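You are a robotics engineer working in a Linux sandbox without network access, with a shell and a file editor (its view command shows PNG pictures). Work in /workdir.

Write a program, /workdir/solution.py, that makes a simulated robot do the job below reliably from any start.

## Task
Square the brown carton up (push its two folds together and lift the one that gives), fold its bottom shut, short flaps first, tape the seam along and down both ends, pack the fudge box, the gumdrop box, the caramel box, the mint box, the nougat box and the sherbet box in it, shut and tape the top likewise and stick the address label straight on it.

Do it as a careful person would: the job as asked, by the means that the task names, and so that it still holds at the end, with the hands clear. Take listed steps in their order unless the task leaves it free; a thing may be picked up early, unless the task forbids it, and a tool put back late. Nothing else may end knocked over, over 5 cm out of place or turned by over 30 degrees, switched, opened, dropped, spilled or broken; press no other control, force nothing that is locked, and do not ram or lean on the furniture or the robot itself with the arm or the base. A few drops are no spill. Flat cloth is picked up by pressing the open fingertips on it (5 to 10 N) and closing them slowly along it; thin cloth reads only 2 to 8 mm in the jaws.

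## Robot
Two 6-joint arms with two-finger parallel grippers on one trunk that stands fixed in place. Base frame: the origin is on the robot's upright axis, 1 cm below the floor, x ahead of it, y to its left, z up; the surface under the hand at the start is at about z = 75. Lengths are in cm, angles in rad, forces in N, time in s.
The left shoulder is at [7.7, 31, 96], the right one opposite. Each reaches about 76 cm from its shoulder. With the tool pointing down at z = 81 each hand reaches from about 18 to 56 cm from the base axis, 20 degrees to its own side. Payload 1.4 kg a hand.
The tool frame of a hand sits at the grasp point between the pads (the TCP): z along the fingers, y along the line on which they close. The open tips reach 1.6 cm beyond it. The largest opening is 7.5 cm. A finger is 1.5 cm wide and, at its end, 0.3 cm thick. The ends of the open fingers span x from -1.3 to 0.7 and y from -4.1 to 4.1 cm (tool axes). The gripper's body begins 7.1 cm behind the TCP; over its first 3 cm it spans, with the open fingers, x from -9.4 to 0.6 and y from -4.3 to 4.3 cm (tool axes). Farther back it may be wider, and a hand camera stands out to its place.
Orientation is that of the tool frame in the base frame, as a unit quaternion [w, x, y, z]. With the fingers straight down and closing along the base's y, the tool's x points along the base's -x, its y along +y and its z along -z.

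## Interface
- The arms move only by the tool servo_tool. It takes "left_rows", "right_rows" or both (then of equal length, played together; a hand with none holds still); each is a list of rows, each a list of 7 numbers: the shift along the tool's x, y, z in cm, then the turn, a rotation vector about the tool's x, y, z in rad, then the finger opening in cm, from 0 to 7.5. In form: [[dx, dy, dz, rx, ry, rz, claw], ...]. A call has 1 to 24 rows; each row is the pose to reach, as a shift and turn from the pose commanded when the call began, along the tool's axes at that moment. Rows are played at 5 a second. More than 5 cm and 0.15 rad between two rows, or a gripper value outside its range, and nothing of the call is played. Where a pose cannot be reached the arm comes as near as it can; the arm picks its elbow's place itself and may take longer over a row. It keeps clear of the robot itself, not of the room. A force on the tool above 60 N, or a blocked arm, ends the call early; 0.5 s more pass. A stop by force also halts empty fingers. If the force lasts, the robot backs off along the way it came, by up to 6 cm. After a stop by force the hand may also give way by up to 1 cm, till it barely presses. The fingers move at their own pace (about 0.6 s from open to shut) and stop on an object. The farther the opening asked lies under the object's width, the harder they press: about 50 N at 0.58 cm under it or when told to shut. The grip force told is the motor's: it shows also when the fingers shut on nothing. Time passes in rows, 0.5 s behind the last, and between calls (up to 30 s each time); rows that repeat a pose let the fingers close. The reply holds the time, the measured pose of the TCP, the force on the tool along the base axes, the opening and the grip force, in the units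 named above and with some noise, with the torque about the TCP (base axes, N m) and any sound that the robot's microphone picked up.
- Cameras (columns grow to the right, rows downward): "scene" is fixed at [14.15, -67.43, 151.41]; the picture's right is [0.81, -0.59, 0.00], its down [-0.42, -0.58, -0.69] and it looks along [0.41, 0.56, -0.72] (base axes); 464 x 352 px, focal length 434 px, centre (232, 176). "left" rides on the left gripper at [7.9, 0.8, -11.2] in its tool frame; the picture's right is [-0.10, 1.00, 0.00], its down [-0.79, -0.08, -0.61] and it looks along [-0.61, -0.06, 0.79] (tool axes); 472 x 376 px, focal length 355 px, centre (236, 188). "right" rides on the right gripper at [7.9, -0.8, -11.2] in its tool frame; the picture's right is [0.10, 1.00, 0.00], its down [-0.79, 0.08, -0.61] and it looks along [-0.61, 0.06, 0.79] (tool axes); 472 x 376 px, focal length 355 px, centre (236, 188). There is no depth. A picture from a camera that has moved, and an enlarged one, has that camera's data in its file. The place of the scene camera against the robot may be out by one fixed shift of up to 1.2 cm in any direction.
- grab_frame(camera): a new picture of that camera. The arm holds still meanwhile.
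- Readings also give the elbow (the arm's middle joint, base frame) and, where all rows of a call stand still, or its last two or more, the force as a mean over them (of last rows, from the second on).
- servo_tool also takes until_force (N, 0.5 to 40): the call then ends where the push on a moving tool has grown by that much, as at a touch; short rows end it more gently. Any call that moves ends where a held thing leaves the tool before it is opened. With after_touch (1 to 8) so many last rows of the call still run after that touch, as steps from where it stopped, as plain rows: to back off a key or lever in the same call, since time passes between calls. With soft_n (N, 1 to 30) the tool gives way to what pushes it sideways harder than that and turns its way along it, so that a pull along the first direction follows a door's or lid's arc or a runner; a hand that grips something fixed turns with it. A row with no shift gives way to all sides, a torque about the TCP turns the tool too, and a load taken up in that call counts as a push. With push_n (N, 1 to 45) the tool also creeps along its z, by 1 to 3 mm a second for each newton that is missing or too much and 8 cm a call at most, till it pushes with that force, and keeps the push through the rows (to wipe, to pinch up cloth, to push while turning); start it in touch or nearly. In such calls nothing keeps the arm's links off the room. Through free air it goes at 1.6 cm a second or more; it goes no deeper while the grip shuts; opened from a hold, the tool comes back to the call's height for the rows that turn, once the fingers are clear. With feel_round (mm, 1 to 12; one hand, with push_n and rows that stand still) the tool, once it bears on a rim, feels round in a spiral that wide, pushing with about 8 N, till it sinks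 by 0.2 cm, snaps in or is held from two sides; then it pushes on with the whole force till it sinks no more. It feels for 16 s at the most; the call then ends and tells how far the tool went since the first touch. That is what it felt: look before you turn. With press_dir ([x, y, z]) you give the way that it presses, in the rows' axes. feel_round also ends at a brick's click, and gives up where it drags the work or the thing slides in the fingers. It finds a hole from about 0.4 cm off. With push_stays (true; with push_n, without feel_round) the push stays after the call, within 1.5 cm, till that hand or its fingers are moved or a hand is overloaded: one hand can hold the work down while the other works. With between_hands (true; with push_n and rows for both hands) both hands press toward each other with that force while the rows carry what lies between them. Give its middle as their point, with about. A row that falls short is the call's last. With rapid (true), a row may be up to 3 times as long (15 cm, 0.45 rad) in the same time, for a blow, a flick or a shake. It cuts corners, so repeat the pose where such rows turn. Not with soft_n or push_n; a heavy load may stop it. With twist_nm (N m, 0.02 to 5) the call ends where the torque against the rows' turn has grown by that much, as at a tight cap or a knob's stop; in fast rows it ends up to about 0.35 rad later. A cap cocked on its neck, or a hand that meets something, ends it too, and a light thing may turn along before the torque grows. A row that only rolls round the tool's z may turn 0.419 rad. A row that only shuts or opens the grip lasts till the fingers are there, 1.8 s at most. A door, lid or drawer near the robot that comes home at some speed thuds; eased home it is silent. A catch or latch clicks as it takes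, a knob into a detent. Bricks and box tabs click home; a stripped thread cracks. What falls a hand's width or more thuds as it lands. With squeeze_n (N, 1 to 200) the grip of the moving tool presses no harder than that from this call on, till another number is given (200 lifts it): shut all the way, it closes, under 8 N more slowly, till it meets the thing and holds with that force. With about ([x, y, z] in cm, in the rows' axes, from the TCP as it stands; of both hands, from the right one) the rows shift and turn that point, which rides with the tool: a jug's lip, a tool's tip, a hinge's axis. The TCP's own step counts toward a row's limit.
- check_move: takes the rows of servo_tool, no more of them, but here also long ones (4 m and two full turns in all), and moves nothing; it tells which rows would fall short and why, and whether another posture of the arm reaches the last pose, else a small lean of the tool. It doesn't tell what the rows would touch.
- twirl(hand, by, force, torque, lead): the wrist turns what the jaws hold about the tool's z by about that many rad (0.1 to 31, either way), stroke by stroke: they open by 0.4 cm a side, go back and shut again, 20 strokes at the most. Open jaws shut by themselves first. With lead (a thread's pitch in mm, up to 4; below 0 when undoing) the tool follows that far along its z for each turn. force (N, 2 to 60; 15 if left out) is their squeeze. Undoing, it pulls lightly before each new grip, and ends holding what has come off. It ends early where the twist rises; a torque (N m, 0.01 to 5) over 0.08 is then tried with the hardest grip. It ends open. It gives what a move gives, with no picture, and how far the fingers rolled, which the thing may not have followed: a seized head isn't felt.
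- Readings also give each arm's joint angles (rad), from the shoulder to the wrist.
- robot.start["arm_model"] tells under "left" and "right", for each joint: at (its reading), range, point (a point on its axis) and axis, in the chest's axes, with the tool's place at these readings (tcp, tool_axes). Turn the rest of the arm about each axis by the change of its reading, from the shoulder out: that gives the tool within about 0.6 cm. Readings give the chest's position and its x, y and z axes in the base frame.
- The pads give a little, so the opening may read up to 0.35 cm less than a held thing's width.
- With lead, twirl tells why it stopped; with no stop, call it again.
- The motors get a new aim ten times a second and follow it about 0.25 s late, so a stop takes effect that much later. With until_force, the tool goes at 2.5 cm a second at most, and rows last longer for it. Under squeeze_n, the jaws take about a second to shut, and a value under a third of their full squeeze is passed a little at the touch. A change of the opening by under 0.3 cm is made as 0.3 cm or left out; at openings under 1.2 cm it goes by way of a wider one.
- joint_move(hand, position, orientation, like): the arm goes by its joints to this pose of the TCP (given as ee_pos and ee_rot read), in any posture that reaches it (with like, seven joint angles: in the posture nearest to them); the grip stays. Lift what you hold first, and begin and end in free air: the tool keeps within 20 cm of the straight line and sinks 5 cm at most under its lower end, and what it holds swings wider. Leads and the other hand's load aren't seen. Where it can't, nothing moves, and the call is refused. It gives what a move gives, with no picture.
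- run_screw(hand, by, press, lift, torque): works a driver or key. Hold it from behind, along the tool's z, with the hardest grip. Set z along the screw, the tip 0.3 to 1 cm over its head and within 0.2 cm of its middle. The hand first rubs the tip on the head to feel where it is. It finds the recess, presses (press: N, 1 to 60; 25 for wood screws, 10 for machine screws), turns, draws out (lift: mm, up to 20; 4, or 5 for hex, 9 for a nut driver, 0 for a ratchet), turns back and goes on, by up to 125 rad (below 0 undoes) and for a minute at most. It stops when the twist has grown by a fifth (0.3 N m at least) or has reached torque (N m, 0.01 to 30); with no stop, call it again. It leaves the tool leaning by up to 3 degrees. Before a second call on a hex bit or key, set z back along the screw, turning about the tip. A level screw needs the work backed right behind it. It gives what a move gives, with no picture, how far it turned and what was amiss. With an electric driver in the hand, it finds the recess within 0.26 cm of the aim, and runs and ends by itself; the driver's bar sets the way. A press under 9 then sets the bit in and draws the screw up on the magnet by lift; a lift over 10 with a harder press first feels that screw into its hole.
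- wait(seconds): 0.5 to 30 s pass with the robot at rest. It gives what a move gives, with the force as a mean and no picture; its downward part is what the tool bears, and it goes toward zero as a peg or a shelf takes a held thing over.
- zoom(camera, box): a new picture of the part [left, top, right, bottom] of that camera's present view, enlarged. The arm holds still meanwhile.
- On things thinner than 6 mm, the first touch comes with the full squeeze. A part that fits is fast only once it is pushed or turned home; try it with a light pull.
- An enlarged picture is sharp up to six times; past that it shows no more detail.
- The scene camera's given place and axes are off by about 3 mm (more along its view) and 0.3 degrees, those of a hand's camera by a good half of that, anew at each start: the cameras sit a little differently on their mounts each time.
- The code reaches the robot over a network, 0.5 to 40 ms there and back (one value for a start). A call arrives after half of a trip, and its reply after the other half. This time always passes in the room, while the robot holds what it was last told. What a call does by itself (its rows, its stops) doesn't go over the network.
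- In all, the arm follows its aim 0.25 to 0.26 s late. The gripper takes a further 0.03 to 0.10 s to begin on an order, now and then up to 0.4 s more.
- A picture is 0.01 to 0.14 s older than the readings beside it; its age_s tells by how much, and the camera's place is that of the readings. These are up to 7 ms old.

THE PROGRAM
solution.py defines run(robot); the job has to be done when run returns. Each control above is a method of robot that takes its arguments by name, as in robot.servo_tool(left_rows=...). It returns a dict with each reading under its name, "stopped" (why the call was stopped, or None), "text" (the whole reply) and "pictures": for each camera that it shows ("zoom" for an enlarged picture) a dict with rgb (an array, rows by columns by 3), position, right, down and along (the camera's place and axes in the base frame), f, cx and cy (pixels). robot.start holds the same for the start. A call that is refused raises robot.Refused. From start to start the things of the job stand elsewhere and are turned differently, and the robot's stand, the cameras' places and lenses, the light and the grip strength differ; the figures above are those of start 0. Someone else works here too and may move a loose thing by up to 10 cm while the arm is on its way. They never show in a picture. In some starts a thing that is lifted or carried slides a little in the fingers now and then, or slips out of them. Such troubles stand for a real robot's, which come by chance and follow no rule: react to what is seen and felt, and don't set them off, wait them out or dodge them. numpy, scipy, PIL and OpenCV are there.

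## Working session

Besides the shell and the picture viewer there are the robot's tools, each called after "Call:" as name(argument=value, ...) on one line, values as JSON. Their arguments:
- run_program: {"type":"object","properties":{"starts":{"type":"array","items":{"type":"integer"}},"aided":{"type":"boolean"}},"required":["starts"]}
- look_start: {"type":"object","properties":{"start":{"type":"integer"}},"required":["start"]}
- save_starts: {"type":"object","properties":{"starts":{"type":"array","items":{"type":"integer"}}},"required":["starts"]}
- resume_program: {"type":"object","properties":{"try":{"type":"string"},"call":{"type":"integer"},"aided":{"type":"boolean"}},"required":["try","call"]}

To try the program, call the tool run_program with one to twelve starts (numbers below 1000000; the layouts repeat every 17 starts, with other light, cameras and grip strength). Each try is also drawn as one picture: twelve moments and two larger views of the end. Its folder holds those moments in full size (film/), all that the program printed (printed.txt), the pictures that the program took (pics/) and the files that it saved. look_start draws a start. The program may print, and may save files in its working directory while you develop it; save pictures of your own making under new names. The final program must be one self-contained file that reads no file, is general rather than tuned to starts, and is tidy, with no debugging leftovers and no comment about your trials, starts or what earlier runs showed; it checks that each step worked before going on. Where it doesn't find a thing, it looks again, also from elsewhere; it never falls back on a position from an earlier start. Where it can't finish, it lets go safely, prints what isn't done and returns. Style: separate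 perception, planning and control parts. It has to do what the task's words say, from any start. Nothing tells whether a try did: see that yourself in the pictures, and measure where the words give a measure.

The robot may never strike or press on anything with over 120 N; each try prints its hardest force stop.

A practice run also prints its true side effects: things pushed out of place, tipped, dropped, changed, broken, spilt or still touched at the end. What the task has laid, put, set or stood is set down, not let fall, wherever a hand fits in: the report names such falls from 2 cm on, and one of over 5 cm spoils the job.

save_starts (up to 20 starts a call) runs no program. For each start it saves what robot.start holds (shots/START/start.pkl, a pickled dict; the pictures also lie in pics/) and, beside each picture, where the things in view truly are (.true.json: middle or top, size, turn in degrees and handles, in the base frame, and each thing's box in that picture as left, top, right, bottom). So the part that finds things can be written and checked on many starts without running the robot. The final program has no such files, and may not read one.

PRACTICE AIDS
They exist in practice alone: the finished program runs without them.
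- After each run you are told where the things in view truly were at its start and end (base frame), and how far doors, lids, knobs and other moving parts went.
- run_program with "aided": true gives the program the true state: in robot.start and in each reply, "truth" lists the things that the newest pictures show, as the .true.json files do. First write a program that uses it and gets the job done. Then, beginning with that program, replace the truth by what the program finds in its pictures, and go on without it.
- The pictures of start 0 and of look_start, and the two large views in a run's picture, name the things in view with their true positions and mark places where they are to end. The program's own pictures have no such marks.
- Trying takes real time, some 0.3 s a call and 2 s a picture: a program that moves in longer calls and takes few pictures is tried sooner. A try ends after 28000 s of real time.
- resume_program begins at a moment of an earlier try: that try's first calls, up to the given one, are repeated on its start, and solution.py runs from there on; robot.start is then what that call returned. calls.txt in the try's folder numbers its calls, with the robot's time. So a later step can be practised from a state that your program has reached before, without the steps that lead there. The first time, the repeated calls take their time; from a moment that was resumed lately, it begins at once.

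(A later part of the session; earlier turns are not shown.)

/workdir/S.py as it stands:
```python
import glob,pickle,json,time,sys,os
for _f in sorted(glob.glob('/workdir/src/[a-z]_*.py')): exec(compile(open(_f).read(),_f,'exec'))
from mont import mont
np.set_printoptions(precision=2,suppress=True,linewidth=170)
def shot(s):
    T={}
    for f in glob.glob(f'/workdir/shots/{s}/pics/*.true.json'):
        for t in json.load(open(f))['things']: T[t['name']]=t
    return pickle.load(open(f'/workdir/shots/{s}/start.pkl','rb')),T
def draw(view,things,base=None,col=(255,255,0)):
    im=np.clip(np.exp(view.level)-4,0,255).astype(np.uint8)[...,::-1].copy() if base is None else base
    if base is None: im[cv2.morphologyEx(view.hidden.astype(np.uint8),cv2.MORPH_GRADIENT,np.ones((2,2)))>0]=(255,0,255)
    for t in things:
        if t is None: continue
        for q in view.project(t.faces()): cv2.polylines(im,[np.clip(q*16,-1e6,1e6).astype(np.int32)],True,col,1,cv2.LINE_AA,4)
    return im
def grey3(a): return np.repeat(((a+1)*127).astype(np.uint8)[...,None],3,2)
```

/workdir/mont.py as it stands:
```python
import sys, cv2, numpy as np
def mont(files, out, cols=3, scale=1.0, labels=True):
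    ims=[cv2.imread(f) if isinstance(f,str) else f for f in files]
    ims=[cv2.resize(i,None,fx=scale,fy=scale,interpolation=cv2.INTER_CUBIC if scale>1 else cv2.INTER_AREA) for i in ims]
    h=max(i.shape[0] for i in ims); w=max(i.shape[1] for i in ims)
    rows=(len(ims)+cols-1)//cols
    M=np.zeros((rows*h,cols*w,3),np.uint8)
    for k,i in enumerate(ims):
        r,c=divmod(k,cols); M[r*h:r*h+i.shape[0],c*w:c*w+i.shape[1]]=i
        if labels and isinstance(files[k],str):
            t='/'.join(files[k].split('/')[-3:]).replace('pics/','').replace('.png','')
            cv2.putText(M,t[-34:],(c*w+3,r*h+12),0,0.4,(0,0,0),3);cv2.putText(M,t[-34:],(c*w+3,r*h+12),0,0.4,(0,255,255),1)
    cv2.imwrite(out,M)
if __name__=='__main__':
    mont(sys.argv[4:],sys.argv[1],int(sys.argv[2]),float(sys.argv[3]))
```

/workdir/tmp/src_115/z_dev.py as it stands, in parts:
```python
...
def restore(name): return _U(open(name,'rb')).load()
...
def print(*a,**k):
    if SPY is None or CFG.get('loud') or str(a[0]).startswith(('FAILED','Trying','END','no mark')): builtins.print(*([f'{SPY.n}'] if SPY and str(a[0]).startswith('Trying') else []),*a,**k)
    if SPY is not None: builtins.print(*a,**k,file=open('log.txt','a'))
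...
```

```bash
cd /workdir && for d in runs/115_start*; do echo "== $d"; grep -E "seen \[|start gun|half gun|\[ 2\.  +1\.2|46\.   -1\.|Trying again: the (roll|tape)" $d/log.txt | sed -e 's/T(.*//' -e 's/handle.*roller/roller/' | cut -c1-110; done; ./show slipped roller_offset bearing_gun gun_on_seam
```

```text
== runs/115_start133
   909 seen [-0.1  0.   0.5] gun centre [ 0.1 -0.1  0.7] roller [17.3 -0.6  5.4]  
   911 start gun centre [ 0.3 -0.   0.5] roller [18.1  0.  -5.8]  
      923 [ 2.   1.2 98.  -1.3 12.5] [2.2 0.4 1.3]
   926 half gun centre [-0.1 -0.2  0.3] roller [2.2 0.4 1.3]  
      934 [-11.7   1.2  46.   -1.    9.5] [-11.9   0.1   1.1]
   1532 seen [0.2 0.  0.3] gun centre [0.3 0.1 0.7] roller [17.8 -0.3  7.5]  
   1534 start gun centre [0.3 0.1 0.6] roller [17.9 -0.1 -5.8]  
      1545 [ 2.   1.2 98.  -1.3 12.5] [1.7 0.2 1.1]
   1548 half gun centre [-0.2 -0.   0.4] roller [1.7 0.2 1.1]  
      1556 [-11.7   1.2  46.   -1.    9.5] [-11.9   0.3   0.9]
== runs/115_start140
   668 seen [ 1.9  0.  -0. ] gun centre [ 1.4 -0.1 -0.1] roller [18.4  0.1  6.2]  
   670 start gun centre [-0.5  0.2 -0.2] roller [18.1 -0.  -6. ]  
Trying again: the roller does not get over the edge
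   750 seen [ 1.1  0.  -0.3] gun centre [ 1.1 -0.3 -0.3] roller [18.6  0.2  8. ]  
   752 start gun centre [-0.2  0.2 -0.3] roller [17.6 -0.  -6.1]  
Trying again: the roller does not get over the edge
   814 seen [-0.3  0.   0.7] gun centre [ 0.8 -0.2  0.1] roller [18.5  0.3  7.6]  
   816 start gun centre [ 0.9  0.  -0.2] roller [18.   0.1 -5.9]  
      829 [ 2.   1.2 98.  -1.3 12.5] [ 2.1 -0.3  1.3]
   832 half gun centre [ 0.1  0.3 -0.3] roller [ 2.1 -0.3  1.3]  
      840 [-11.8   1.2  46.   -1.    9.5] [-12.2   0.3   0.9]
   1401 seen [0.5 0.  0.7] gun centre [0.7 0.4 0.2] roller [18.6  0.2  9.7]  
   1403 start gun centre [0.3 0.2 0. ] roller [18.5  0.3 -5. ]  
      1414 [ 2.   1.2 98.  -1.3 12.5] [1.7 0.1 0.8]
   1417 half gun centre [-0.3  0.2 -0.1] roller [1.7 0.1 0.8]  
      1425 [-11.8   1.2  46.   -1.    9.5] [-12.1   0.3   0.7]
== runs/115_start142
   522 seen [inf inf inf] gun centre [ 1.   0.4 -3.6] roller [18.3 -0.3  7.7]  
Trying again: the tape gun does not hang as it should
   580 seen [-0.1  0.  -0.2] gun centre [ 0.4  0.6 -0.1] roller [18.7  0.3  8.2]  
   582 start gun centre [ 0.7  0.3 -0.6] roller [18.1 -0.3 -6.2]  
      594 [ 2.   1.2 98.  -1.3 12.5] [1.3 0.2 1. ]
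   597 half gun centre [-0.1  0.3 -0.6] roller [1.3 0.2 1. ]  
      605 [-11.9   1.2  46.   -1.    9.5] [-12.1   0.5   0.8]
   673 seen [1.  0.  0.4] gun centre [0.8 0.3 0. ] roller [17.4 -0.5  6.2]  
   675 start gun centre [-0.1  0.3 -0.5] roller [18.1 -0.3 -6. ]  
      686 [ 2.   1.2 98.  -1.3 12.5] [ 1.1 -0.2  0.4]
   689 half gun centre [-0.7  0.3 -0.4] roller [ 1.1 -0.3  0.4]  
      697 [-11.9   1.2  46.   -1.    9.5] [-14.2   0.4  -2. ]
   1219 seen [0.  0.  0.2] gun centre [ 0.5  0.4 -0.5] roller [18.8  0.3  8. ]  
   1221 start gun centre [ 0.7  0.2 -0.5] roller [18.3 -0.1 -6. ]  
      1233 [ 2.   1.2 98.  -1.3 12.5] [1.7 0.3 1.1]
   1236 half gun centre [-0.   0.3 -0.4] roller [1.6 0.3 1.1]  
      1244 [-11.9   1.2  46.   -1.    9.5] [-12.4   0.3   0.9]
== runs/115_start145
   508 seen [ 0.9  0.  -0. ] gun centre [ 1.1 -0.9 -0.2] roller [18.2 -0.4  7.7]  
   510 start gun centre [ 0.  -0.3 -0.1] roller [17.9  0.  -6. ]  
      522 [ 2.   1.2 98.  -1.3 12.5] [ 1.3 -0.   0.5]
   525 half gun centre [-0.7 -0.2  0.1] roller [ 1.2 -0.   0.5]  
      533 [-11.8   1.2  46.   -1.    9.5] [-14.   -1.1  -3.8]
   588 seen [ 0.8  0.  -0.1] gun centre [ 0.9 -0.9 -0.5] roller [18.  -0.4  7.5]  
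   590 start gun centre [-0.3 -0.3 -0.2] roller [17.8  0.1 -6.1]  
Trying again: the roller does not get over the edge
   653 seen [0.8 0.  0.1] gun centre [ 0.5 -0.5 -0.1] roller [17.7  0.1  8.4]  
   655 start gun centre [-0.4 -0.2 -0.3] roller [17.6  0.  -5.9]  
Trying again: the roller does not get over the edge
   718 seen [1.3 0.  0.2] gun centre [ 0.9 -1.  -0.3] roller [18.3 -0.2  7.9]  
   720 start gun centre [-0.8 -0.3 -0.2] roller [17.7 -0.1 -6. ]  
Trying again: the roller does not get over the edge
   783 seen [ 0.  0. -0.] gun centre [ 0.4 -0.6 -0.1] roller [17.7  0.1  9. ]  
   785 start gun centre [ 0.1 -0.3 -0.2] roller [17.7  0.1 -6. ]  
Trying again: the roller does not get over the edge
== runs/115_start150
== runs/115_start151
   419 seen [0.1 0.  0.4] gun centre [ 0.4 -0.2  0. ] roller [18.7  0.3  7.3]  
   421 start gun centre [ 0.4 -0.3 -0.2] roller [18.1 -0.3 -5.8]  
      432 [ 2.   1.2 98.  -1.3 12.5] [1.7 0.3 1. ]
   435 half gun centre [-0.1 -0.3  0. ] roller [1.6 0.3 1. ]  
      443 [-11.8   1.2  46.   -1.    9.5] [-12.    0.    0.9]
   1057 seen [0.2 0.  0.3] gun centre [ 0.4 -0.2 -0.1] roller [18.4  0.2  7.7]  
   1059 start gun centre [ 0.3 -0.2 -0.3] roller [18.2 -0.1 -5.9]  
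      1070 [ 2.   1.2 98.  -1.3 12.5] [1.7 0.2 0.9]
   1073 half gun centre [-0.2 -0.1 -0.2] roller [1.7 0.2 0.9]  
      1081 [-11.8   1.2  46.   -1.    9.5] [-11.9   0.2   0.9]
== runs/115_start152
   538 seen [0.6 0.  1.6] gun centre [0.7 0.2 1.1] roller [18.6  0.3  6.8]  
   540 start gun centre [-0.1 -0.   0.1] roller [18.2 -0.3 -6.2]  
      551 [ 2.   1.2 98.  -1.3 12.5] [ 1.2 -0.1  0.5]
   554 half gun centre [-0.8 -0.2  0.2] roller [ 1.1 -0.1  0.5]  
      562 [-11.7   1.2  46.   -1.    9.5] [-12.    0.4   0.5]
   1054 seen [0.1 0.  0.5] gun centre [ 0.3 -0.   0.4] roller [18.4  0.1  8. ]  
   1056 start gun centre [ 0.2 -0.1  0.3] roller [18.1 -0.1 -6. ]  
      1067 [ 2.   1.2 98.  -1.3 12.5] [1.6 0.  0.9]
   1070 half gun centre [-0.4 -0.1  0.2] roller [ 1.5 -0.   0.9]  
      1078 [-11.7   1.2  46.   -1.    9.5] [-11.9   0.3   0.8]
== runs/115_start153
   654 seen [0.3 0.  0.7] gun centre [ 0.5  0.3 -0.2] roller [17.2 -0.4  5.9]  
   656 start gun centre [ 0.4 -0.  -0.4] roller [18.3  0.1 -5.8]  
      667 [ 2.   1.2 98.  -1.3 12.5] [1.9 0.3 1.1]
   670 half gun centre [-0.2  0.  -0.2] roller [1.9 0.3 1.1]  
      678 [-11.7   1.2  46.   -1.    9.5] [-11.9   0.2   0.9]
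   1219 seen [0.2 0.  0.5] gun centre [ 0.5  0.2 -0.2] roller [16.9 -0.6  6.4]  
   1221 start gun centre [ 0.5  0.  -0.4] roller [18.1  0.  -5.9]  
      1232 [ 2.   1.2 98.  -1.3 12.5] [1.8 0.2 1. ]
   1235 half gun centre [-0.2  0.  -0.3] roller [1.8 0.1 1. ]  
      1243 [-11.7   1.2  46.   -1.    9.5] [-11.8   0.2   0.9]
== runs/115_start154
   502 seen [-0.3  0.   0.5] gun centre [ 0.3  0.3 -0.1] roller [17.7 -0.3  6.5]  
   504 start gun centre [ 0.8  0.  -0.3] roller [18.2 -0.2 -5.9]  
      517 [ 2.   1.2 98.  -1.3 12.5] [ 2.4 -0.   1.5]
   520 half gun centre [ 0.3  0.  -0.3] roller [ 2.4 -0.   1.6]  
      528 [-11.8   1.2  46.   -1.    9.5] [-11.7  -0.1   1.2]
   1007 seen [0.  0.  0.6] gun centre [0.4 0.3 0. ] roller [18.4  0.1  7.3]  
   1009 start gun centre [ 0.6  0.1 -0.2] roller [18.2 -0.1 -5.9]  
      1020 [ 2.   1.2 98.  -1.3 12.5] [1.7 0.1 1.2]
   1023 half gun centre [-0.1  0.2 -0.1] roller [1.7 0.1 1.2]  
      1031 [-11.8   1.2  46.   -1.    9.5] [-11.8   0.1   1. ]
== runs/115_start155
   564 seen [0.6 0.  1.7] gun centre [1.1 0.9 0.3] roller [18.8  0.3  8.9]  
   566 start gun centre [ 0.8  0.5 -0.3] roller [18.2 -0.2 -5.7]  
      579 [ 2.   1.2 98.  -1.3 12.5] [ 1.5 -0.2  1.1]
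   582 half gun centre [-0.1  0.6 -0.1] roller [ 1.4 -0.2  1.1]  
      590 [-11.8   1.2  46.   -1.    9.5] [-12.2   0.    0.6]
   1148 seen [0.2 0.  1.8] gun centre [0.9 0.8 0.3] roller [18.5  0.2  8.1]  
   1150 start gun centre [ 0.8  0.4 -0.3] roller [18.3 -0.1 -5.8]  
      1163 [ 2.   1.2 98.  -1.3 12.5] [ 1.4 -0.3  1.1]
   1166 half gun centre [-0.   0.6 -0.2] roller [ 1.3 -0.3  1.2]  
      1174 [-11.8   1.2  46.   -1.    9.5] [-12.    0.    0.7]
== runs/115_start156
   429 seen [ 0.4  0.  -0.4] gun centre [ 0.5 -0.2 -1. ] roller [17.5 -0.6  6.2]  
   431 start gun centre [ 0.2 -0.1 -0.8] roller [18.1  0.  -6.3]  
      444 [ 2.   1.2 98.  -1.3 12.5] [ 2.2 -0.1  1.1]
   447 half gun centre [-0.1 -0.3 -0.8] roller [ 2.2 -0.2  1.2]  
      455 [-11.8   1.2  46.   -1.    9.5] [-12.    0.2   1. ]
   982 seen [1.5 0.  0.2] gun centre [ 0.6 -0.  -0.4] roller [17.3 -0.8  5.7]  
   984 start gun centre [-0.5 -0.1 -0.3] roller [18.2 -0.1 -6.2]  
      995 [ 2.   1.2 98.  -1.3 12.5] [ 1.2 -0.3  0.3]
   998 half gun centre [-1.  -0.  -0.3] roller [ 1.1 -0.3  0.3]  
      1006 [-11.8   1.2  46.   -1.    9.5] [-13.9   0.3  -1.3]
== runs/115_start157
   543 seen [1.4 0.  0.5] gun centre [ 1.  -0.3  0.2] roller [18.5  0.3  6.8]  
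   545 start gun centre [-0.5 -0.  -0. ] roller [17.9  0.  -6. ]  
      558 [ 2.   1.2 98.  -1.3 12.5] [1.4 0.1 0.1]
   561 half gun centre [-1.2  0.1 -0.1] roller [1.4 0.2 0.1]  
      569 [-11.7   1.2  46.   -1.    9.5] [-14.3   0.1  -2.8]
   637 seen [0.6 0.  0.5] gun centre [ 0.7 -0.   0.5] roller [18.8  0.5  7.9]  
   639 start gun centre [ 0.1 -0.   0.2] roller [17.8 -0.3 -6.3]  
      650 [ 2.   1.2 98.  -1.3 12.5] [ 1.4 -0.   0.8]
   653 half gun centre [-0.5  0.2  0.2] roller [1.4 0.  0.7]  
      661 [-11.7   1.2  46.   -1.    9.5] [-12.3   0.5   0.6]
   1115 seen [0.3 0.  0.4] gun centre [0.3 0.2 0.4] roller [18.3  0.1  7.9]  
   1117 start gun centre [-0.   0.   0.4] roller [18.2 -0.  -5.9]  
      1128 [ 2.   1.2 98.  -1.3 12.5] [ 1.3 -0.1  0.7]
   1131 half gun centre [-0.5  0.1  0.2] roller [ 1.3 -0.1  0.7]  
      1139 [-11.7   1.2  46.   -1.    9.5] [-12.1   0.5   0.7]
# g_plans.py
def slipped(grasp, offset):
    """The grasp after the gun has slid along the fingers' width and drooped about their pads, so that its roller is this far off."""
    pads = pose(place_of(grasp))
    return pads @ rot_y(np.degrees(offset[2] / (Gun.ROLLER[0] - grasp[0, 3]))) @ inverse(pads) @ shift(-offset[0]) @ grasp
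# e_find.py
def roller_offset(view):
    """How far the tape round the roller shows from its place; the view is from the front, and in the gun's frame."""
    sides, end = vec(*grid([-2, -1, 0, 0.7], [0], [-1, 1])), vec(1, 0, [-1.6, -0.5, 0.5, 1.6])
    rim = Gun.ROLLER + np.vstack([sides * [1, 1, Gun.TAPE_WIDTH / 2], end * [Gun.ROLLER_RADIUS, 1, 1]])
    outward, steps = np.vstack([sides * UP, end * X]), np.array([-0.8, -0.4, -0.15, 0.15, 0.4, 0.8])[:, None]
    offsets = vec(*grid(np.arange(-2, 3.5, 0.1), [0], np.arange(-5, 5, 0.1)))
    pixels = view.project(offsets[:, None, None] + rim + steps[..., None] * outward)
    orange = ramp(view.sample(view.tint, pixels) @ unit(view.brown), 0.25, 0.65)
    shown = (view.shows(pixels) & ~view.sample(view.hidden, pixels)).all(1)
    contrasts = (-2 * (np.sign(steps) * orange).mean(1) * shown).sum(1) / (shown.sum(1) + 1) - 0.03 * norm(offsets)
    return offsets[contrasts.argmax()] if contrasts.max() > 0.4 and shown[contrasts.argmax()].mean() > 0.7 else None
# j_job.py
    def bearing_gun(self, gun_pose, force=np.zeros(3)):
        """The pose to aim at so that the sagging arm has the gun here and pushes with its roller."""
        in_tool = inverse(self.grasp)
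        return self.hands.arm['right'].exerting(gun_pose @ self.grasp, (Gun.WEIGHT * UP, apply(in_tool, Gun.WEIGHT_AT)),
                                                (force, apply(in_tool, Gun.ROLLER)))
# g_plans.py
def gun_on_seam(carton, along, up, dip):
    """The gun's pose with its roller at this place in the seam's plane; at a dip of 90 it hangs plumb."""
    return carton.frame @ shift(along, 0, up) @ rot_x(90) @ rot_z(-dip) @ pose(-Gun.ROLLER)
```

```bash
cd /workdir && grep -v "let_go\|draw_back\|sync" runs/115_start133/log.txt | awk '/^#18/{f=1} f' | cut -c1-190 | head -70; ./show GunHandler
```

```text
#18 fold the long  @1514 5s
   1522 . take_gun:14 | r tip 26.2 -45.6 5.4 lag 0.2 0.2 0.1 F -2 1 0 g7.5/0
   1524 . take_gun:17 | r tip 26.3 -45.4 0.5 lag 0.3 0.3 0.1 F -2 -0 1 g7.5/0
   1526 . take_gun:21 | r tip 26.4 -45.2 10.3 lag 0.9 0.9 2.2 F 0 0 -6 g2.2/53
   1532 seen [0.2 0.  0.3] gun centre [0.3 0.1 0.7] handle [6.3 0.  0.8] roller [17.8 -0.3  7.5]  T(48.1,-9.4,-39) t0 c88 bt52 ft53 lt90 rt89
   1534 start gun centre [0.3 0.1 0.6] handle [ 6.4 -0.   0.7] roller [17.9 -0.1 -5.8]  T(48.1,-9.4,-39) t0 c88 bt52 ft53 lt90 rt89
   1536 . hold_down:5 | l tip -7.4 -0.1 16.9 lag -0.1 0.1 0.0 F 2 -1 0 g7.5/0
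   1537 . hold_down:8 | l tip -7.7 0.0 10.3 lag -6.4 0.6 -6.2 F -1 1 17 g7.4/0
      1538 [15.6 -5.7 98. ] [15.2 -0.1 -5.8]
      1539 [14.6 -5.7 98. ] [14.3 -0.1 -5.6]
      1540 [13.6 -5.7 98.  -5.5] [12.8 -0.1 -5.7]
      1541 [13.6 -0.5 98.  -5.5 -1. ] [12.3  0.1 -0.2]
      1542 [13.6  1.2 98.  -2.5 -1. ] [10.7 -0.4  1.6]
      1543 [10.7  1.2 98.  -0.7 12.5] [ 9.1 -0.7  1.1]
      1544 [ 6.3  1.2 98.  -1.3 12.5] [5.9 0.2 1.2]
      1545 [ 2.   1.2 98.  -1.3 12.5] [1.7 0.2 1.1]
   1546 . lift_off:4 | l tip -7.7 -0.1 10.7 lag -0.5 0.1 -0.4 F -2 0 -1 g7.5/0
   1548 half gun centre [-0.2 -0.   0.4] handle [ 5.8 -0.1  0.6] roller [1.7 0.2 1.1]  T(47.7,-9.0,-40) t0 c88 bt90 ft90 lt90 rt90
   1551 . hold_down:5 | l tip -4.0 5.8 13.6 lag -0.0 0.2 0.3 F -0 0 -0 g0.0/37
   1552 . hold_down:8 | l tip -4.6 6.0 9.9 lag -4.6 1.1 -10.6 F -2 -1 21 g0.0/36
      1553 [-1.4  1.2 85.  -1.  12.5] [-2.  -0.1  1.1]
      1554 [-4.9  1.2 72.  -1.  11.5] [-5.3 -0.1  1.1]
      1555 [-8.3  1.2 59.  -1.  10.5] [-9.1 -0.1  1. ]
      1556 [-11.7   1.2  46.   -1.    9.5] [-11.9   0.3   0.9]
      1557 [-14.1   1.2  46. ] [-14.1   0.1   1.1]
      1558 [-14.1  -2.   42. ] [-14.6   0.4  -2.2]
      1559 [-13.6  -2.   42.    5.5   0.5] [-13.7  -0.   -2.2]
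      1560 [-13.6  -5.   43.    5.5   1. ] [-13.7  -0.   -5.2]
   [1561] heard: snap
      1561 [-13.6  -6.   55.    5.5   0.5] [-13.8   0.4  -5.6]
      1562 [-16.6  -6.   55. ] [-16.9  -0.1  -6.1]
      1563 [-17.6   8.   70. ] [-17.8   0.1   8.3]
   1564 . lift_off:4 | l tip -4.0 5.9 10.4 lag -0.2 0.1 -0.5 F 0 0 0 g0.0/36
   1566 end gun centre [ 0.8 -0.2 -0.1] handle [ 6.8 -0.3  0.3] roller [-17.8   0.1   8.3]  T(48.0,-9.2,-39) t0 c88 bt90 ft90 lt90 rt90
   [1569] heard: thud
   [1569] stopped in row 12 (right hand): the held thing left the tool; the commanded pose is now the measured one
Trying again: a move was cut short (stopped in row 12 (right hand): the held thing left the tool; the commanded pose is now the measured one)
  1585 see(48.1,-9.2,-39) c90 N90 R93 F90 L88 | T(48.0,-9.2,-39) t0 c88 bt90 ft90 lt90 rt90
   tape [16. 17. 19. 57. 64. 65. 65. 64. 63. 63. 62. 65. 54. 52. 50.]
   1604 . lower:4 | r tip 48.2 -25.2 4.3 lag -0.1 0.3 0.2 F -1 0 1 g0.0/36
   1605 . lower:4 | r tip 47.9 -25.0 1.8 lag 0.0 0.3 0.4 F -6 -1 2 g0.0/37
   1606 . nudge:4 | r tip 49.4 -21.1 6.3 lag 0.1 -0.0 0.2 F 5 1 -2 g0.0/36
Trying again: there is no way to push the gun within reach
Trying again: there is no way to push the gun within reach
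Trying again: there is no way to push the gun within reach
Trying again: there is no way to push the gun within reach
Trying again: there is no way to push the gun within reach
Trying again: there is no way to push the gun within reach
Trying again: there is no way to push the gun within reach
Trying again: there is no way to push the gun within reach
Trying again: there is no way to push the gun within reach
Trying again: there is no way to push the gun within reach
Trying again: there is no way to push the gun within reach
Trying again: there is no way to push the gun within reach
Trying again: there is no way to push the gun within reach
Trying again: there is no way to push the gun within reach
Trying again: there is no way to push the gun within reach
Trying again: there is no way to push the gun within reach
Trying again: there is no way to push the gun within reach
Trying again: there is no way to push the gun within reach
Trying again: there is no way to push the gun within reach
Trying again: there is no way to push the gun within reach
Trying again: there is no way to push the gun within reach
Trying again: there is no way to push the gun within reach
Trying again: there is no way to push the gun within reach
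Trying again: there is no way to push the gun within reach
Trying again: there is no way to push the gun within reach
Trying again: there is no way to push the gun within reach
Trying again: there is no way to push the gun within reach
Trying again: there is no way to push the gun within reach
# j_job.py
class GunHandler(Worker):
    """Takes up the tape gun and lays it down."""
    grasp = gun_home = gun_rest = None

    def bearing_gun(self, gun_pose, force=np.zeros(3)):
        """The pose to aim at so that the sagging arm has the gun here and pushes with its roller."""
        in_tool = inverse(self.grasp)
        return self.hands.arm['right'].exerting(gun_pose @ self.grasp, (Gun.WEIGHT * UP, apply(in_tool, Gun.WEIGHT_AT)),
                                                (force, apply(in_tool, Gun.ROLLER)))

    def fetch_gun(self, goal):
        """Push the gun about until it can be taken to the goal."""
        arms, place, limits = self.hands.arm, self.place, iter((-0.6, -0.6, -1, -np.inf))

        def attempt():
            place.gun = self.nudge(*plan_gun_nudge(arms, place, goal))

        self.until(lambda: rate_gun_grasps(arms['right'], self.room(place.gun), place.gun, goal)[-1].max() > next(limits),
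                   attempt, self.eyes.look_at_gun)

    def take_gun(self, hanging, goal):
        hands, place = self.hands, self.place
        hands.grip(right=OPEN)
        self.eyes.look_at_gun()
        if not hanging:
            self.fetch_gun(goal)
        elif not place.gun.is_near(goal, 3, 8):
            self.put_gun(goal)
            self.eyes.look_at_gun()
        gun = place.gun
        hands.grip(right=OPEN)
        self.grasp, pick = ((HANGING_GRASP, gun.own_frame @ HANGING_GRASP) if hanging
                            else plan_gun_grasp(hands.arm['right'], self.room(gun), gun, goal))
        hands.travel('right', shift(z=8) @ pick, self.room())
        hands.move(right=shift(z=5) @ pick)
        if not self.eyes.still_there(self.eyes.view('right'), gun, like_gun):
            raise Trouble('the tape gun has been moved')
        hands.move(right=pose(place_of(shift(z=5) @ pick - hands.tool('right'))) @ pick, step=1.5)
        hands.grip(right=0)
        if not 1.4 < hands.opening('right') < 2.8:
            raise Trouble('the tape gun is not well in the hand')
        hands.move(right=[self.bearing_gun(shift(z=up) @ pick @ inverse(self.grasp)) for up in (1, 10)], step=1)
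        hands.load['right'], self.place.gun = gun_load(self.grasp), None

    def lay_gun(self, gun):
        hands = self.hands
        hands.travel('right', self.bearing_gun(shift(z=10) @ gun.own_frame), self.room(), step=3)
        hands.move(right=[self.bearing_gun(shift(z=1) @ gun.own_frame), gun.own_frame @ self.grasp], step=1)
        hands.grip(right=6)
        hands.load['right'], self.place.gun = None, gun
        hands.move(right=shift(z=9) @ gun.own_frame @ self.grasp)

    @contextlib.contextmanager
    def carrying_gun(self, hanging, goal):
        """Take up the gun, and lay it at the goal afterwards, also after trouble."""
        hands = self.hands
        self.persist(lambda: self.take_gun(hanging, goal))
        try:
            yield
            self.lay_gun(goal)
        except Trouble:
            self.let_go(['left'])
            if hands.load['right'] is not None and hands.holds('right'):
                hands.draw_back('right', 8, UP)
                self.lay_gun(goal)
            elif not self.place.gun:
                hands.load['right'], self.place.gun = None, self.eyes.lose(goal.moved_to(hands.tool('right') @ inverse(self.grasp)))
            raise

    def put_gun(self, goal):
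        """Lay the gun at the goal, unless that is where it was last laid."""
        def attempt():
            with self.carrying_gun(False, goal):
                pass

        self.until(lambda: self.place.gun is goal, attempt)

    def ready_gun(self):
        """Turn the gun aside so that it can be gripped for taping."""
        self.gun_home = self.eyes.look_at_gun()
        self.gun_rest = plan_gun_rest(self.hands.arm['right'], self.place, self.spot)
        self.put_gun(self.gun_rest)

    def return_gun(self):
        self.put_gun(self.gun_home)
```

```bash
cd /workdir && ls runs/115_start133/ | grep -v look | head -50; ls runs/115_start133/film; sed -n '1566,1575p;1600,1612p' runs/115_start133/calls.txt | cut -c1-200; ./show plan_gun_nudge rate_gun_grasps plan_gun_grasp nudge
```

```text
calls.txt
dbg0909.png
dbg0911.png
dbg0926.png
dbg0944.png
dbg1532.png
dbg1534.png
dbg1548.png
dbg1566.png
dbg1935.png
fail.pkl
film
film.png
log.txt
mark0.json
mark0.pkl
mark1.json
mark1.pkl
mark10.json
mark10.pkl
mark11.json
mark11.pkl
mark12.json
mark12.pkl
mark13.json
mark13.pkl
mark14.json
mark14.pkl
mark15.json
mark15.pkl
mark16.json
mark16.pkl
mark17.json
mark17.pkl
mark18.json
mark18.pkl
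mark2.json
mark2.pkl
mark3.json
mark3.pkl
mark4.json
mark4.pkl
mark5.json
mark5.pkl
mark6.json
mark6.pkl
mark7.json
mark7.pkl
mark8.json
mark8.pkl
00_0s.png
01_49s.png
02_160s.png
03_258s.png
04_404s.png
05_768s.png
06_947s.png
07_1297s.png
08_1599s.png
09_1966s.png
10_2686s.png
11_2842s.png
1566 2444.7 s zoom
1567 2449.0 s servo_tool
1568 2453.8 s servo_tool
1569 2456.8 s servo_tool
1570 2457.5 s servo_tool
1571 2458.8 s servo_tool
1572 2460.9 s servo_tool
1573 2461.7 s servo_tool
1574 2462.8 s servo_tool
1575 2463.5 s servo_tool
1600 2498.4 s grab_frame
1601 2498.4 s zoom
1602 2503.2 s servo_tool
1603 2506.8 s servo_tool
1604 2507.7 s servo_tool
1605 2508.6 s servo_tool
1606 2511.9 s servo_tool
1607 2514.2 s servo_tool
1608 2515.8 s servo_tool
1609 2515.8 s grab_frame
1610 2519.0 s servo_tool
1611 2519.0 s grab_frame
1612 2519.1 s zoom
# g_plans.py
def plan_gun_nudge(arms, place, rest):
    """It is easiest to grip if its handle is at mid reach and points at the shoulder."""
    room, shoulder = room_of(place, place.gun), place_of(arms['right'].base)

    def merit(goal):
        away = (goal.point(10, 0, 0) - shoulder)[:2]
        return (rate_gun_grasps(arms['right'], room, goal, rest)[-1].max(initial=-2)
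                - 0.03 * abs(norm(away) - 36) - 0.004 * abs(wrap(goal.yaw - bearing(away) - 30)))

    return plan_nudge(arms, place.gun, place, (4, 8, 13), merit)
# g_plans.py
def rate_gun_grasps(arm, room, gun, *goals):
    """Plain grasps from above, the poses that take them, and how well each reaches the gun and its goals.

    If need be the hand comes askew, and the closing fingers turn the gun.
    """
    pitch, skew = grid(np.arange(5, 51, 5), np.arange(-30, 31, 10))
    grasps = shift(10, 0, -0.8) @ rot_y(180 - pitch)
    picks = gun.own_frame @ shift(10) @ rot_z(skew) @ shift(-10) @ grasps
    comfort = np.min([rate_paths(arm, from_above(tools, 11), room, OPEN)
                      for tools in (picks, *(goal.own_frame @ grasps for goal in goals))], 0)
    return grasps, picks, comfort - 0.008 * pitch - 0.03 * np.abs(skew)
# g_plans.py
def plan_gun_grasp(arm, room, gun, *goals):
    grasps, picks, comfort = rate_gun_grasps(arm, room, gun, *goals)
    index = best_of(comfort, 'take hold of the tape gun')
    return grasps[index], picks[index]
# j_job.py
    def nudge(self, hand, goal, tools):
        """Push a thing to its goal, as planned; gives that goal."""
        self.hover_alone(hand, tools[0], 0)
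        self.hands.lower(hand, tools[1], [2.5, 0])
        self.hands.move(**{hand: tools[2:]}, step=0.8)
        return goal
```

```bash
cd /workdir && export PYTHONPATH=$PYTHONPATH:.:tmp OMP_NUM_THREADS=1 OPENBLAS_NUM_THREADS=1; python3 mont.py tmp/m.png 2 1 runs/115_start133/film/10_2686s.png runs/115_start133/film/11_2842s.png; ./show plan_nudge; ls runs/115_start133/look1[56]*; grep -l "heard: thud" runs/11[2-5]_*/log.txt | while read f; do echo $f; grep -B1 -A2 "heard: thud" $f | grep -v "^--" | grep -c "gun"; done | paste - - 
```

```text
# g_plans.py
def plan_nudge(arms, thing, place, lengths, merit):
    """The push that leaves a thing with the most merit: the hand, the thing afterwards, and the poses of the fingertip.

    The first pose is above the thing, and so is the last.
    """
    room, others, options = room_of(place, thing), place.things(thing), []
    inside = lambda stage: place.inside_edges(apply(stage.frame, stage.footing[0]))
    space = min(0.8, distance_to(others, thing.ground()).min() - 0.1)
    for spot, far in itertools.product(thing.push_spots(), lengths):
        way = [thing.pushed(spot, part * far) for part in np.linspace(0, 1, 4)]
        if distance_to(others, np.vstack([stage.ground() for stage in way])).min() > space and inside(way[-1]) > min(4, inside(thing)):
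            options.append((merit(way[-1]), spot, way))
    for _, spot, way in sorted(options, key=lambda option: -option[0]):
        stages = [thing, thing, *way, way[-1]]
        frames = np.array([stage.frame for stage in stages]) @ spot @ shift([-1.5, -1.5, 0, 0, 0, 0, -1.5], 0, [4.5, 0, 0, 0, 0, 0, 4.5])
        for hand in HANDS:
            with contextlib.suppress(NoWay):
                return hand, way[-1], plan_touch(arms[hand], frames, [room.plus(stage.blocks()) for stage in stages], 0.5 * X, tip_lead)
    raise NoWay(f'there is no way to push the {type(thing).__name__.lower()} within reach')
runs/115_start133/look1514.pkl
runs/115_start133/look1520.pkl
runs/115_start133/look1531.pkl
runs/115_start133/look1585.pkl
runs/115_start133/look1590.pkl
runs/115_start133/look1601.pkl
runs/115_start133/look1612.pkl
runs/115_start133/look1621.pkl
runs/115_start133/look1630.pkl
runs/115_start133/look1639.pkl
runs/115_start133/look1648.pkl
runs/115_start133/look1657.pkl
runs/115_start133/look1666.pkl
runs/115_start133/look1675.pkl
runs/115_start133/look1684.pkl
runs/115_start133/look1693.pkl
runs/112_start136/log.txt	0
runs/112_start138/log.txt	0
runs/113_start142/log.txt	1
runs/115_start133/log.txt	1
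runs/115_start142/log.txt	3
```

View /workdir/tmp/m.png

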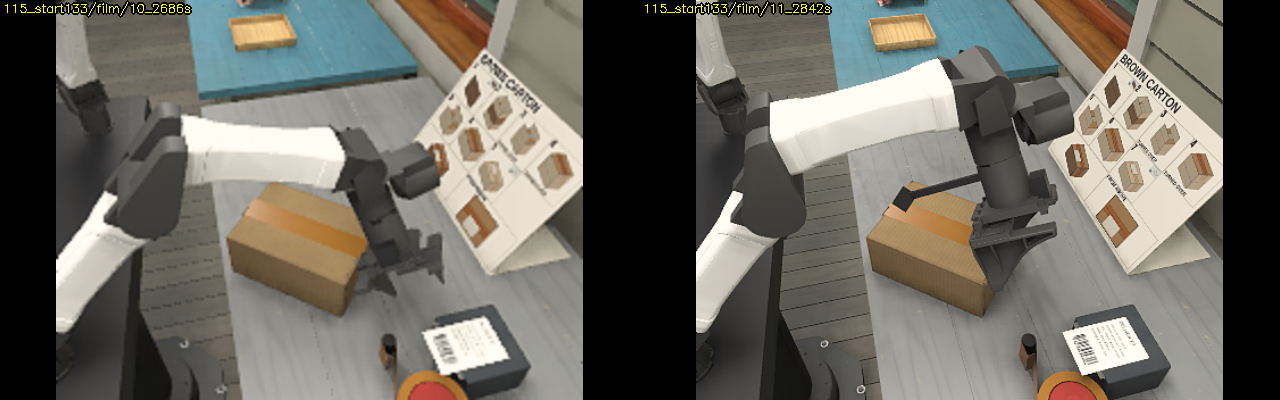

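```bash
cd /workdir && export PYTHONPATH=$PYTHONPATH:.:tmp OMP_NUM_THREADS=1 OPENBLAS_NUM_THREADS=1; cat > tmp/q.py <<'E'
from S import *
import pickle,sys
for n in (1520,1585,1601,1612,1621):
    d=restore(f'runs/115_start133/look{n}.pkl')
    print(n,d['name'], d['r'] if d['name']=='look_at_gun' else '')
    for t in d['truth'] or []:
        if 'gun' in str(t.get('name','')): print('   ',{k:v for k,v in t.items() if k!='box'})
E
python tmp/q.py 2>&1 | cut -c1-420; grep -v "let_go\|draw_back\|sync" runs/115_start142/log.txt | grep -B4 -A3 "heard: thud" | cut -c1-170; grep -v "let_go\|draw_back\|sync" runs/113_start142/log.txt | grep -B3 -A2 "heard: thud" | cut -c1-170
```

```text
1520 look_at_gun Gun(x=np.float64(32.34471285254575), y=np.float64(-66.68258865747814), table=np.float64(74.50011460886886), yaw=np.float64(32.87752710055737), scale=1.0)
Traceback (most recent call last):
  File "/workdir/tmp/q.py", line 7, in <module>
    if 'gun' in str(t.get('name','')): print('   ',{k:v for k,v in t.items() if k!='box'})
                    ^^^^^
AttributeError: 'str' object has no attribute 'get'
      1250 [-16.7  -6.1  55. ] [-16.5   0.3  -6.1]
      1251 [-17.7   8.   70. ] [-17.7   0.3   8.2]
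   1252 . lift_off:4 | l tip -3.3 6.1 10.7 lag -0.2 0.1 -0.6 F -2 -1 -1 g0.0/41
   1254 end gun centre [ 0.3  0.  -0.2] handle [ 6.4  0.1 -0.3] roller [-17.7   0.3   8.2]  T(42.8,-3.1,-31) t22 c89 bt90 ft90 lt90 rt90
   [1255] heard: thud
   1258 . lay_gun:3 | r tip 17.9 -48.4 0.4 lag 0.1 -0.0 0.0 F -2 1 2 g2.2/54
   1260 . lay_gun:6 | r tip 17.9 -48.4 9.5 lag 0.2 -0.1 0.0 F 0 1 -2 g6.0/0
  1277 see(46.0,11.9,-7) c91 N90 R134 F83 L108 | T(46.1,11.6,-7) t0 c89 bt90 ft90 lt90 rt90
      611 [-17.7   7.   70. ] [-17.8   0.5   7.2]
   612 . lift_off:4 | l tip -7.1 7.7 19.1 lag 0.1 0.2 -0.6 F -1 -1 -1 g0.0/42
   614 end gun centre [ 0.3  0.2 -0.2] handle [ 6.3  0.2 -0.4] roller [-17.8   0.5   7.2]  T(49.4,-1.2,-177) t0 c88 bb90 fb90 lb96 rb96
   [617] heard: thud
   [617] stopped in row 20 (right hand): the held thing left the tool; the commanded pose is now the measured one
Trying again: a move was cut short (stopped in row 20 (right hand): the held thing left the tool; the commanded pose is now the measured one)
```

```bash
cd /workdir && export PYTHONPATH=$PYTHONPATH:.:tmp OMP_NUM_THREADS=1 OPENBLAS_NUM_THREADS=1; cat > tmp/q.py <<'E'
from S import *
import pickle,sys
for n in (1520,1585,1601,1612,1621):
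    d=restore(f'runs/115_start133/look{n}.pkl')
    print(n,d['name'], [round(float(v),1) for v in (d['r'].x,d['r'].y,d['r'].yaw)] if d['name']=='look_at_gun' else '')
    T=d['truth']
    T=T.values() if isinstance(T,dict) else T
    for k,t in (d['truth'] or {}).items():
        if 'gun' in k: print('   ',k,{k:v for k,v in t.items() if k!='box'})
E
python tmp/q.py 2>&1 | cut -c1-320; grep -v "let_go\|draw_back\|sync" runs/115_start142/log.txt | awk '/^ +1236 half/{f=1} f' | head -22 | cut -c1-170; echo;  grep -v "let_go\|draw_back\|sync" runs/115_start142/log.txt | awk '/^ +597 half/{f=1} f' | head -24 | cut -c1-170; for d in runs/11[235]_start*; do echo $d $(grep -c "heard: snap" $d/log.txt) $(grep -c "end gun centre" $d/log.txt); done | awk '$2<$3'
```

```text
1520 look_at_gun [32.3, -66.7, 32.9]
    red tape gun {'name': 'red tape gun', 'centre': [43.7, -57.1, 77.3], 'size': [30.7, 12.5, 5.8], 'yaw': 30.0, 'tilt': 0, 'foot_top_z': [74.4, 80.2], 'handles': [[36.4, -63.3, 77.3]]}
1585 look_at_carton 
1601 look_at_gun [73.6, -58.3, 121.4]
    red tape gun {'name': 'red tape gun', 'centre': [63.3, -46.6, 77.3], 'size': [30.7, 12.5, 5.8], 'yaw': 119.0, 'tilt': 0, 'foot_top_z': [74.4, 80.2], 'handles': [[69.3, -54.0, 77.3]]}
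1612 look_at_gun [77.1, -55.7, 136.0]
    red tape gun {'name': 'red tape gun', 'centre': [63.9, -46.7, 77.3], 'size': [30.7, 12.5, 5.8], 'yaw': 135.0, 'tilt': 0, 'foot_top_z': [74.4, 80.2], 'handles': [[71.7, -52.1, 77.3]]}
1621 look_at_gun [77.1, -56.0, 135.8]
    red tape gun {'name': 'red tape gun', 'centre': [63.9, -46.7, 77.3], 'size': [30.7, 12.5, 5.8], 'yaw': 135.0, 'tilt': 0, 'foot_top_z': [74.4, 80.2], 'handles': [[71.7, -52.1, 77.3]]}
   1236 half gun centre [-0.   0.3 -0.4] handle [ 6.   0.3 -0.4] roller [1.6 0.3 1.1]  T(43.9,-5.7,-35) t0 c89 bt90 ft90 lt90 rt90
   1239 . hold_down:5 | l tip -4.1 6.1 13.8 lag 0.1 -0.1 0.3 F 0 1 2 g0.0/42
   1240 . hold_down:8 | l tip -4.4 6.1 10.2 lag -4.4 1.1 -9.1 F -2 2 21 g0.0/42
      1241 [-1.5  1.2 85.  -1.  12.5] [-1.6  0.   1.1]
      1242 [-4.9  1.2 72.  -1.  11.5] [-5.   0.1  1. ]
      1243 [-8.4  1.2 59.  -1.  10.5] [-8.7  0.1  0.9]
      1244 [-11.9   1.2  46.   -1.    9.5] [-12.4   0.3   0.9]
      1245 [-14.2   1.2  46. ] [-14.2   0.3   1.3]
      1246 [-14.2  -2.1  42. ] [-14.7   0.1  -2.2]
      1247 [-13.7  -2.1  42.    5.5   0.5] [-13.   -0.8  -2.3]
      1248 [-13.7  -5.1  43.    5.5   1. ] [-13.   -0.6  -5.4]
   [1249] heard: snap
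      1249 [-13.7  -6.1  55.    5.5   0.5] [-13.    0.2  -5.8]
      1250 [-16.7  -6.1  55. ] [-16.5   0.3  -6.1]
      1251 [-17.7   8.   70. ] [-17.7   0.3   8.2]
   1252 . lift_off:4 | l tip -3.3 6.1 10.7 lag -0.2 0.1 -0.6 F -2 -1 -1 g0.0/41
   1254 end gun centre [ 0.3  0.  -0.2] handle [ 6.4  0.1 -0.3] roller [-17.7   0.3   8.2]  T(42.8,-3.1,-31) t22 c89 bt90 ft90 lt90 rt90
   [1255] heard: thud
   1258 . lay_gun:3 | r tip 17.9 -48.4 0.4 lag 0.1 -0.0 0.0 F -2 1 2 g2.2/54
   1260 . lay_gun:6 | r tip 17.9 -48.4 9.5 lag 0.2 -0.1 0.0 F 0 1 -2 g6.0/0
  1277 see(46.0,11.9,-7) c91 N90 R134 F83 L108 | T(46.1,11.6,-7) t0 c89 bt90 ft90 lt90 rt90
   tape [nan nan nan 48. 44. 42. 37. 38. 38. 39. 40. 40. 26. 27. 24.]

   597 half gun centre [-0.1  0.3 -0.6] handle [ 5.9  0.3 -0.3] roller [1.3 0.2 1. ]  T(42.3,-4.7,-41) t0 c88 bb90 fb90 lb96 rb96
   600 . hold_down:5 | l tip -4.1 6.0 22.6 lag 0.1 -0.0 -0.1 F 0 1 1 g0.0/41
   601 . hold_down:8 | l tip -4.2 6.3 18.6 lag -1.9 2.1 -9.6 F -1 -0 20 g0.0/42
      602 [-1.5  1.2 85.  -1.  12.5] [-2.  -0.   0.9]
      603 [-4.9  1.2 72.  -1.  11.5] [-5.2  0.1  0.9]
      604 [-8.4  1.2 59.  -1.  10.5] [-8.2  0.3  0.8]
      605 [-11.9   1.2  46.   -1.    9.5] [-12.1   0.5   0.8]
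      606 [-14.2   1.2  46. ] [-14.2   0.2   1. ]
      607 [-14.2  -2.1  42. ] [-14.8   0.4  -2.1]
      608 [-13.7  -2.1  42.    5.5   0.5] [-13.1  -0.6  -2.4]
      609 [-13.7  -5.1  43.    5.5   1. ] [-13.1  -0.3  -5.3]
   [610] heard: snap
      610 [-13.7  -6.1  55.    5.5   0.5] [-13.2  -0.   -5.8]
      611 [-16.7  -6.1  55. ] [-16.6   0.4  -6.2]
      612 [-17.7   8.   70. ] [-17.7   0.4   8. ]
   613 . lift_off:4 | l tip -3.6 6.4 19.2 lag -0.0 -0.0 -0.6 F 6 5 -0 g0.0/41
   615 end gun centre [ 0.2  0.1 -0.5] handle [ 6.2  0.1 -0.2] roller [-17.7   0.4   8. ]  T(43.5,-5.0,-37) t0 c88 bb90 fb90 lb96 rb96
   619 . lay_gun:3 | r tip 25.7 -45.4 0.7 lag -0.3 -0.2 -0.2 F -1 0 1 g2.2/54
   621 . lay_gun:6 | r tip 25.3 -45.5 9.4 lag 0.1 -0.1 0.1 F -0 -1 -3 g6.0/0
  628 see(43.5,-5.0,-37) c88 N90 R97 F90 L97 | T(43.5,-5.0,-37) t0 c88 bb90 fb90 lb96 rb96
   tape [14. 15. 16. 49. 49. 45. 44. 40. 40. 37. -1.  4.  1. -0. -1.]
   tape [14. 15. 16. 49. 51. 49. 47. 40. 51. 40. -1.  4.  1. -0. -1.]
   tape [14. 15. 16. 52. 51. 49. 47. 40. 51. 40. -1.  4.  1.  1.  2.]
   645 . take_between_tips:11 | l tip -0.0 9.1 15.1 lag 0.0 -0.2 0.3 F 4 3 -1 g0.0/41 | r tip -0.1 -9.0 15.3 lag 0.1 0.1 0.1 F -1 -3 2 g0.0/38
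runs/113_start140 0 2
runs/113_start148 1 2
```

```bash
cd /workdir && ls runs/115_start142/dbg*; python3 mont.py tmp/m.png 3 1 runs/115_start142/dbg1221.png runs/115_start142/dbg1236.png runs/115_start142/dbg1254.png runs/115_start142/dbg0615.png runs/115_start133/dbg1566.png runs/113_start142/dbg0614.png; grep -n "1252\|1253\|1255" runs/115_start142/log.txt | cut -c1-200; ./show lift_off hold_down plan_late_hold
```

```text
runs/115_start142/dbg0522.png
runs/115_start142/dbg0580.png
runs/115_start142/dbg0582.png
runs/115_start142/dbg0597.png
runs/115_start142/dbg0615.png
runs/115_start142/dbg0673.png
runs/115_start142/dbg0675.png
runs/115_start142/dbg0689.png
runs/115_start142/dbg0707.png
runs/115_start142/dbg1219.png
runs/115_start142/dbg1221.png
runs/115_start142/dbg1236.png
runs/115_start142/dbg1254.png
runs/115_start142/dbg1406.png
451:   1252 . lift_off:4 | l tip -3.3 6.1 10.7 lag -0.2 0.1 -0.6 F -2 -1 -1 g0.0/41
452:   1253 . draw_back:4 | l tip -5.0 7.6 16.0 lag 0.4 -0.0 1.4 F -2 -2 -3 g0.0/42
454:   [1255] heard: thud
# j_job.py
    def lift_off(self, hand, height):
        """Stop holding something down."""
        hands, tool = self.hands, self.hands.tool(hand)
        if hands.holding_down[hand]:
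            hands.move(**{hand: tool}, step=2)
            hands.draw_back(hand, height, UP - 0.4 * tool[:3, 2])
            hands.holding_down[hand] = False
# j_job.py
    def hold_down(self, hand, tool, force, gap, height):
        """Come down from the height, and keep pressing at this pose."""
        hands = self.hands
        hands.grip(**{hand: gap})
        hands.travel(hand, shift(z=height) @ tool, self.room())
        hands.move(**{hand: shift(z=height - 0.5) @ tool})
        tool = pose(place_of(tool - hands.tool(hand)) * [1, 1, 0]) @ tool
        hands.holding_down[hand] = True
        hands.move(**{hand: [hands.pressing(hand, shift(z=part * height) @ tool, -share * force * UP)
                             for part, share in ((0.5, 0), (0, 0.4), (0, 1))]}, step=1)
# g_plans.py
def plan_late_hold(arm, carton, room):
    """A fingertip that steadies the carton while the gun passes; the nearer its middle, the less the carton can turn."""
    for along, across in ((-2, 5.5), (-4, 6), (-6, 6.5)):
        with contextlib.suppress(NoWay):
            return plan_hold(arm, carton.point(along, across, carton.top), room, 18, 4, least=-0.4)
    return plan_hold(arm, carton.point(-8, 6.8, carton.top), room, 18, 4, least=-0.4)
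```

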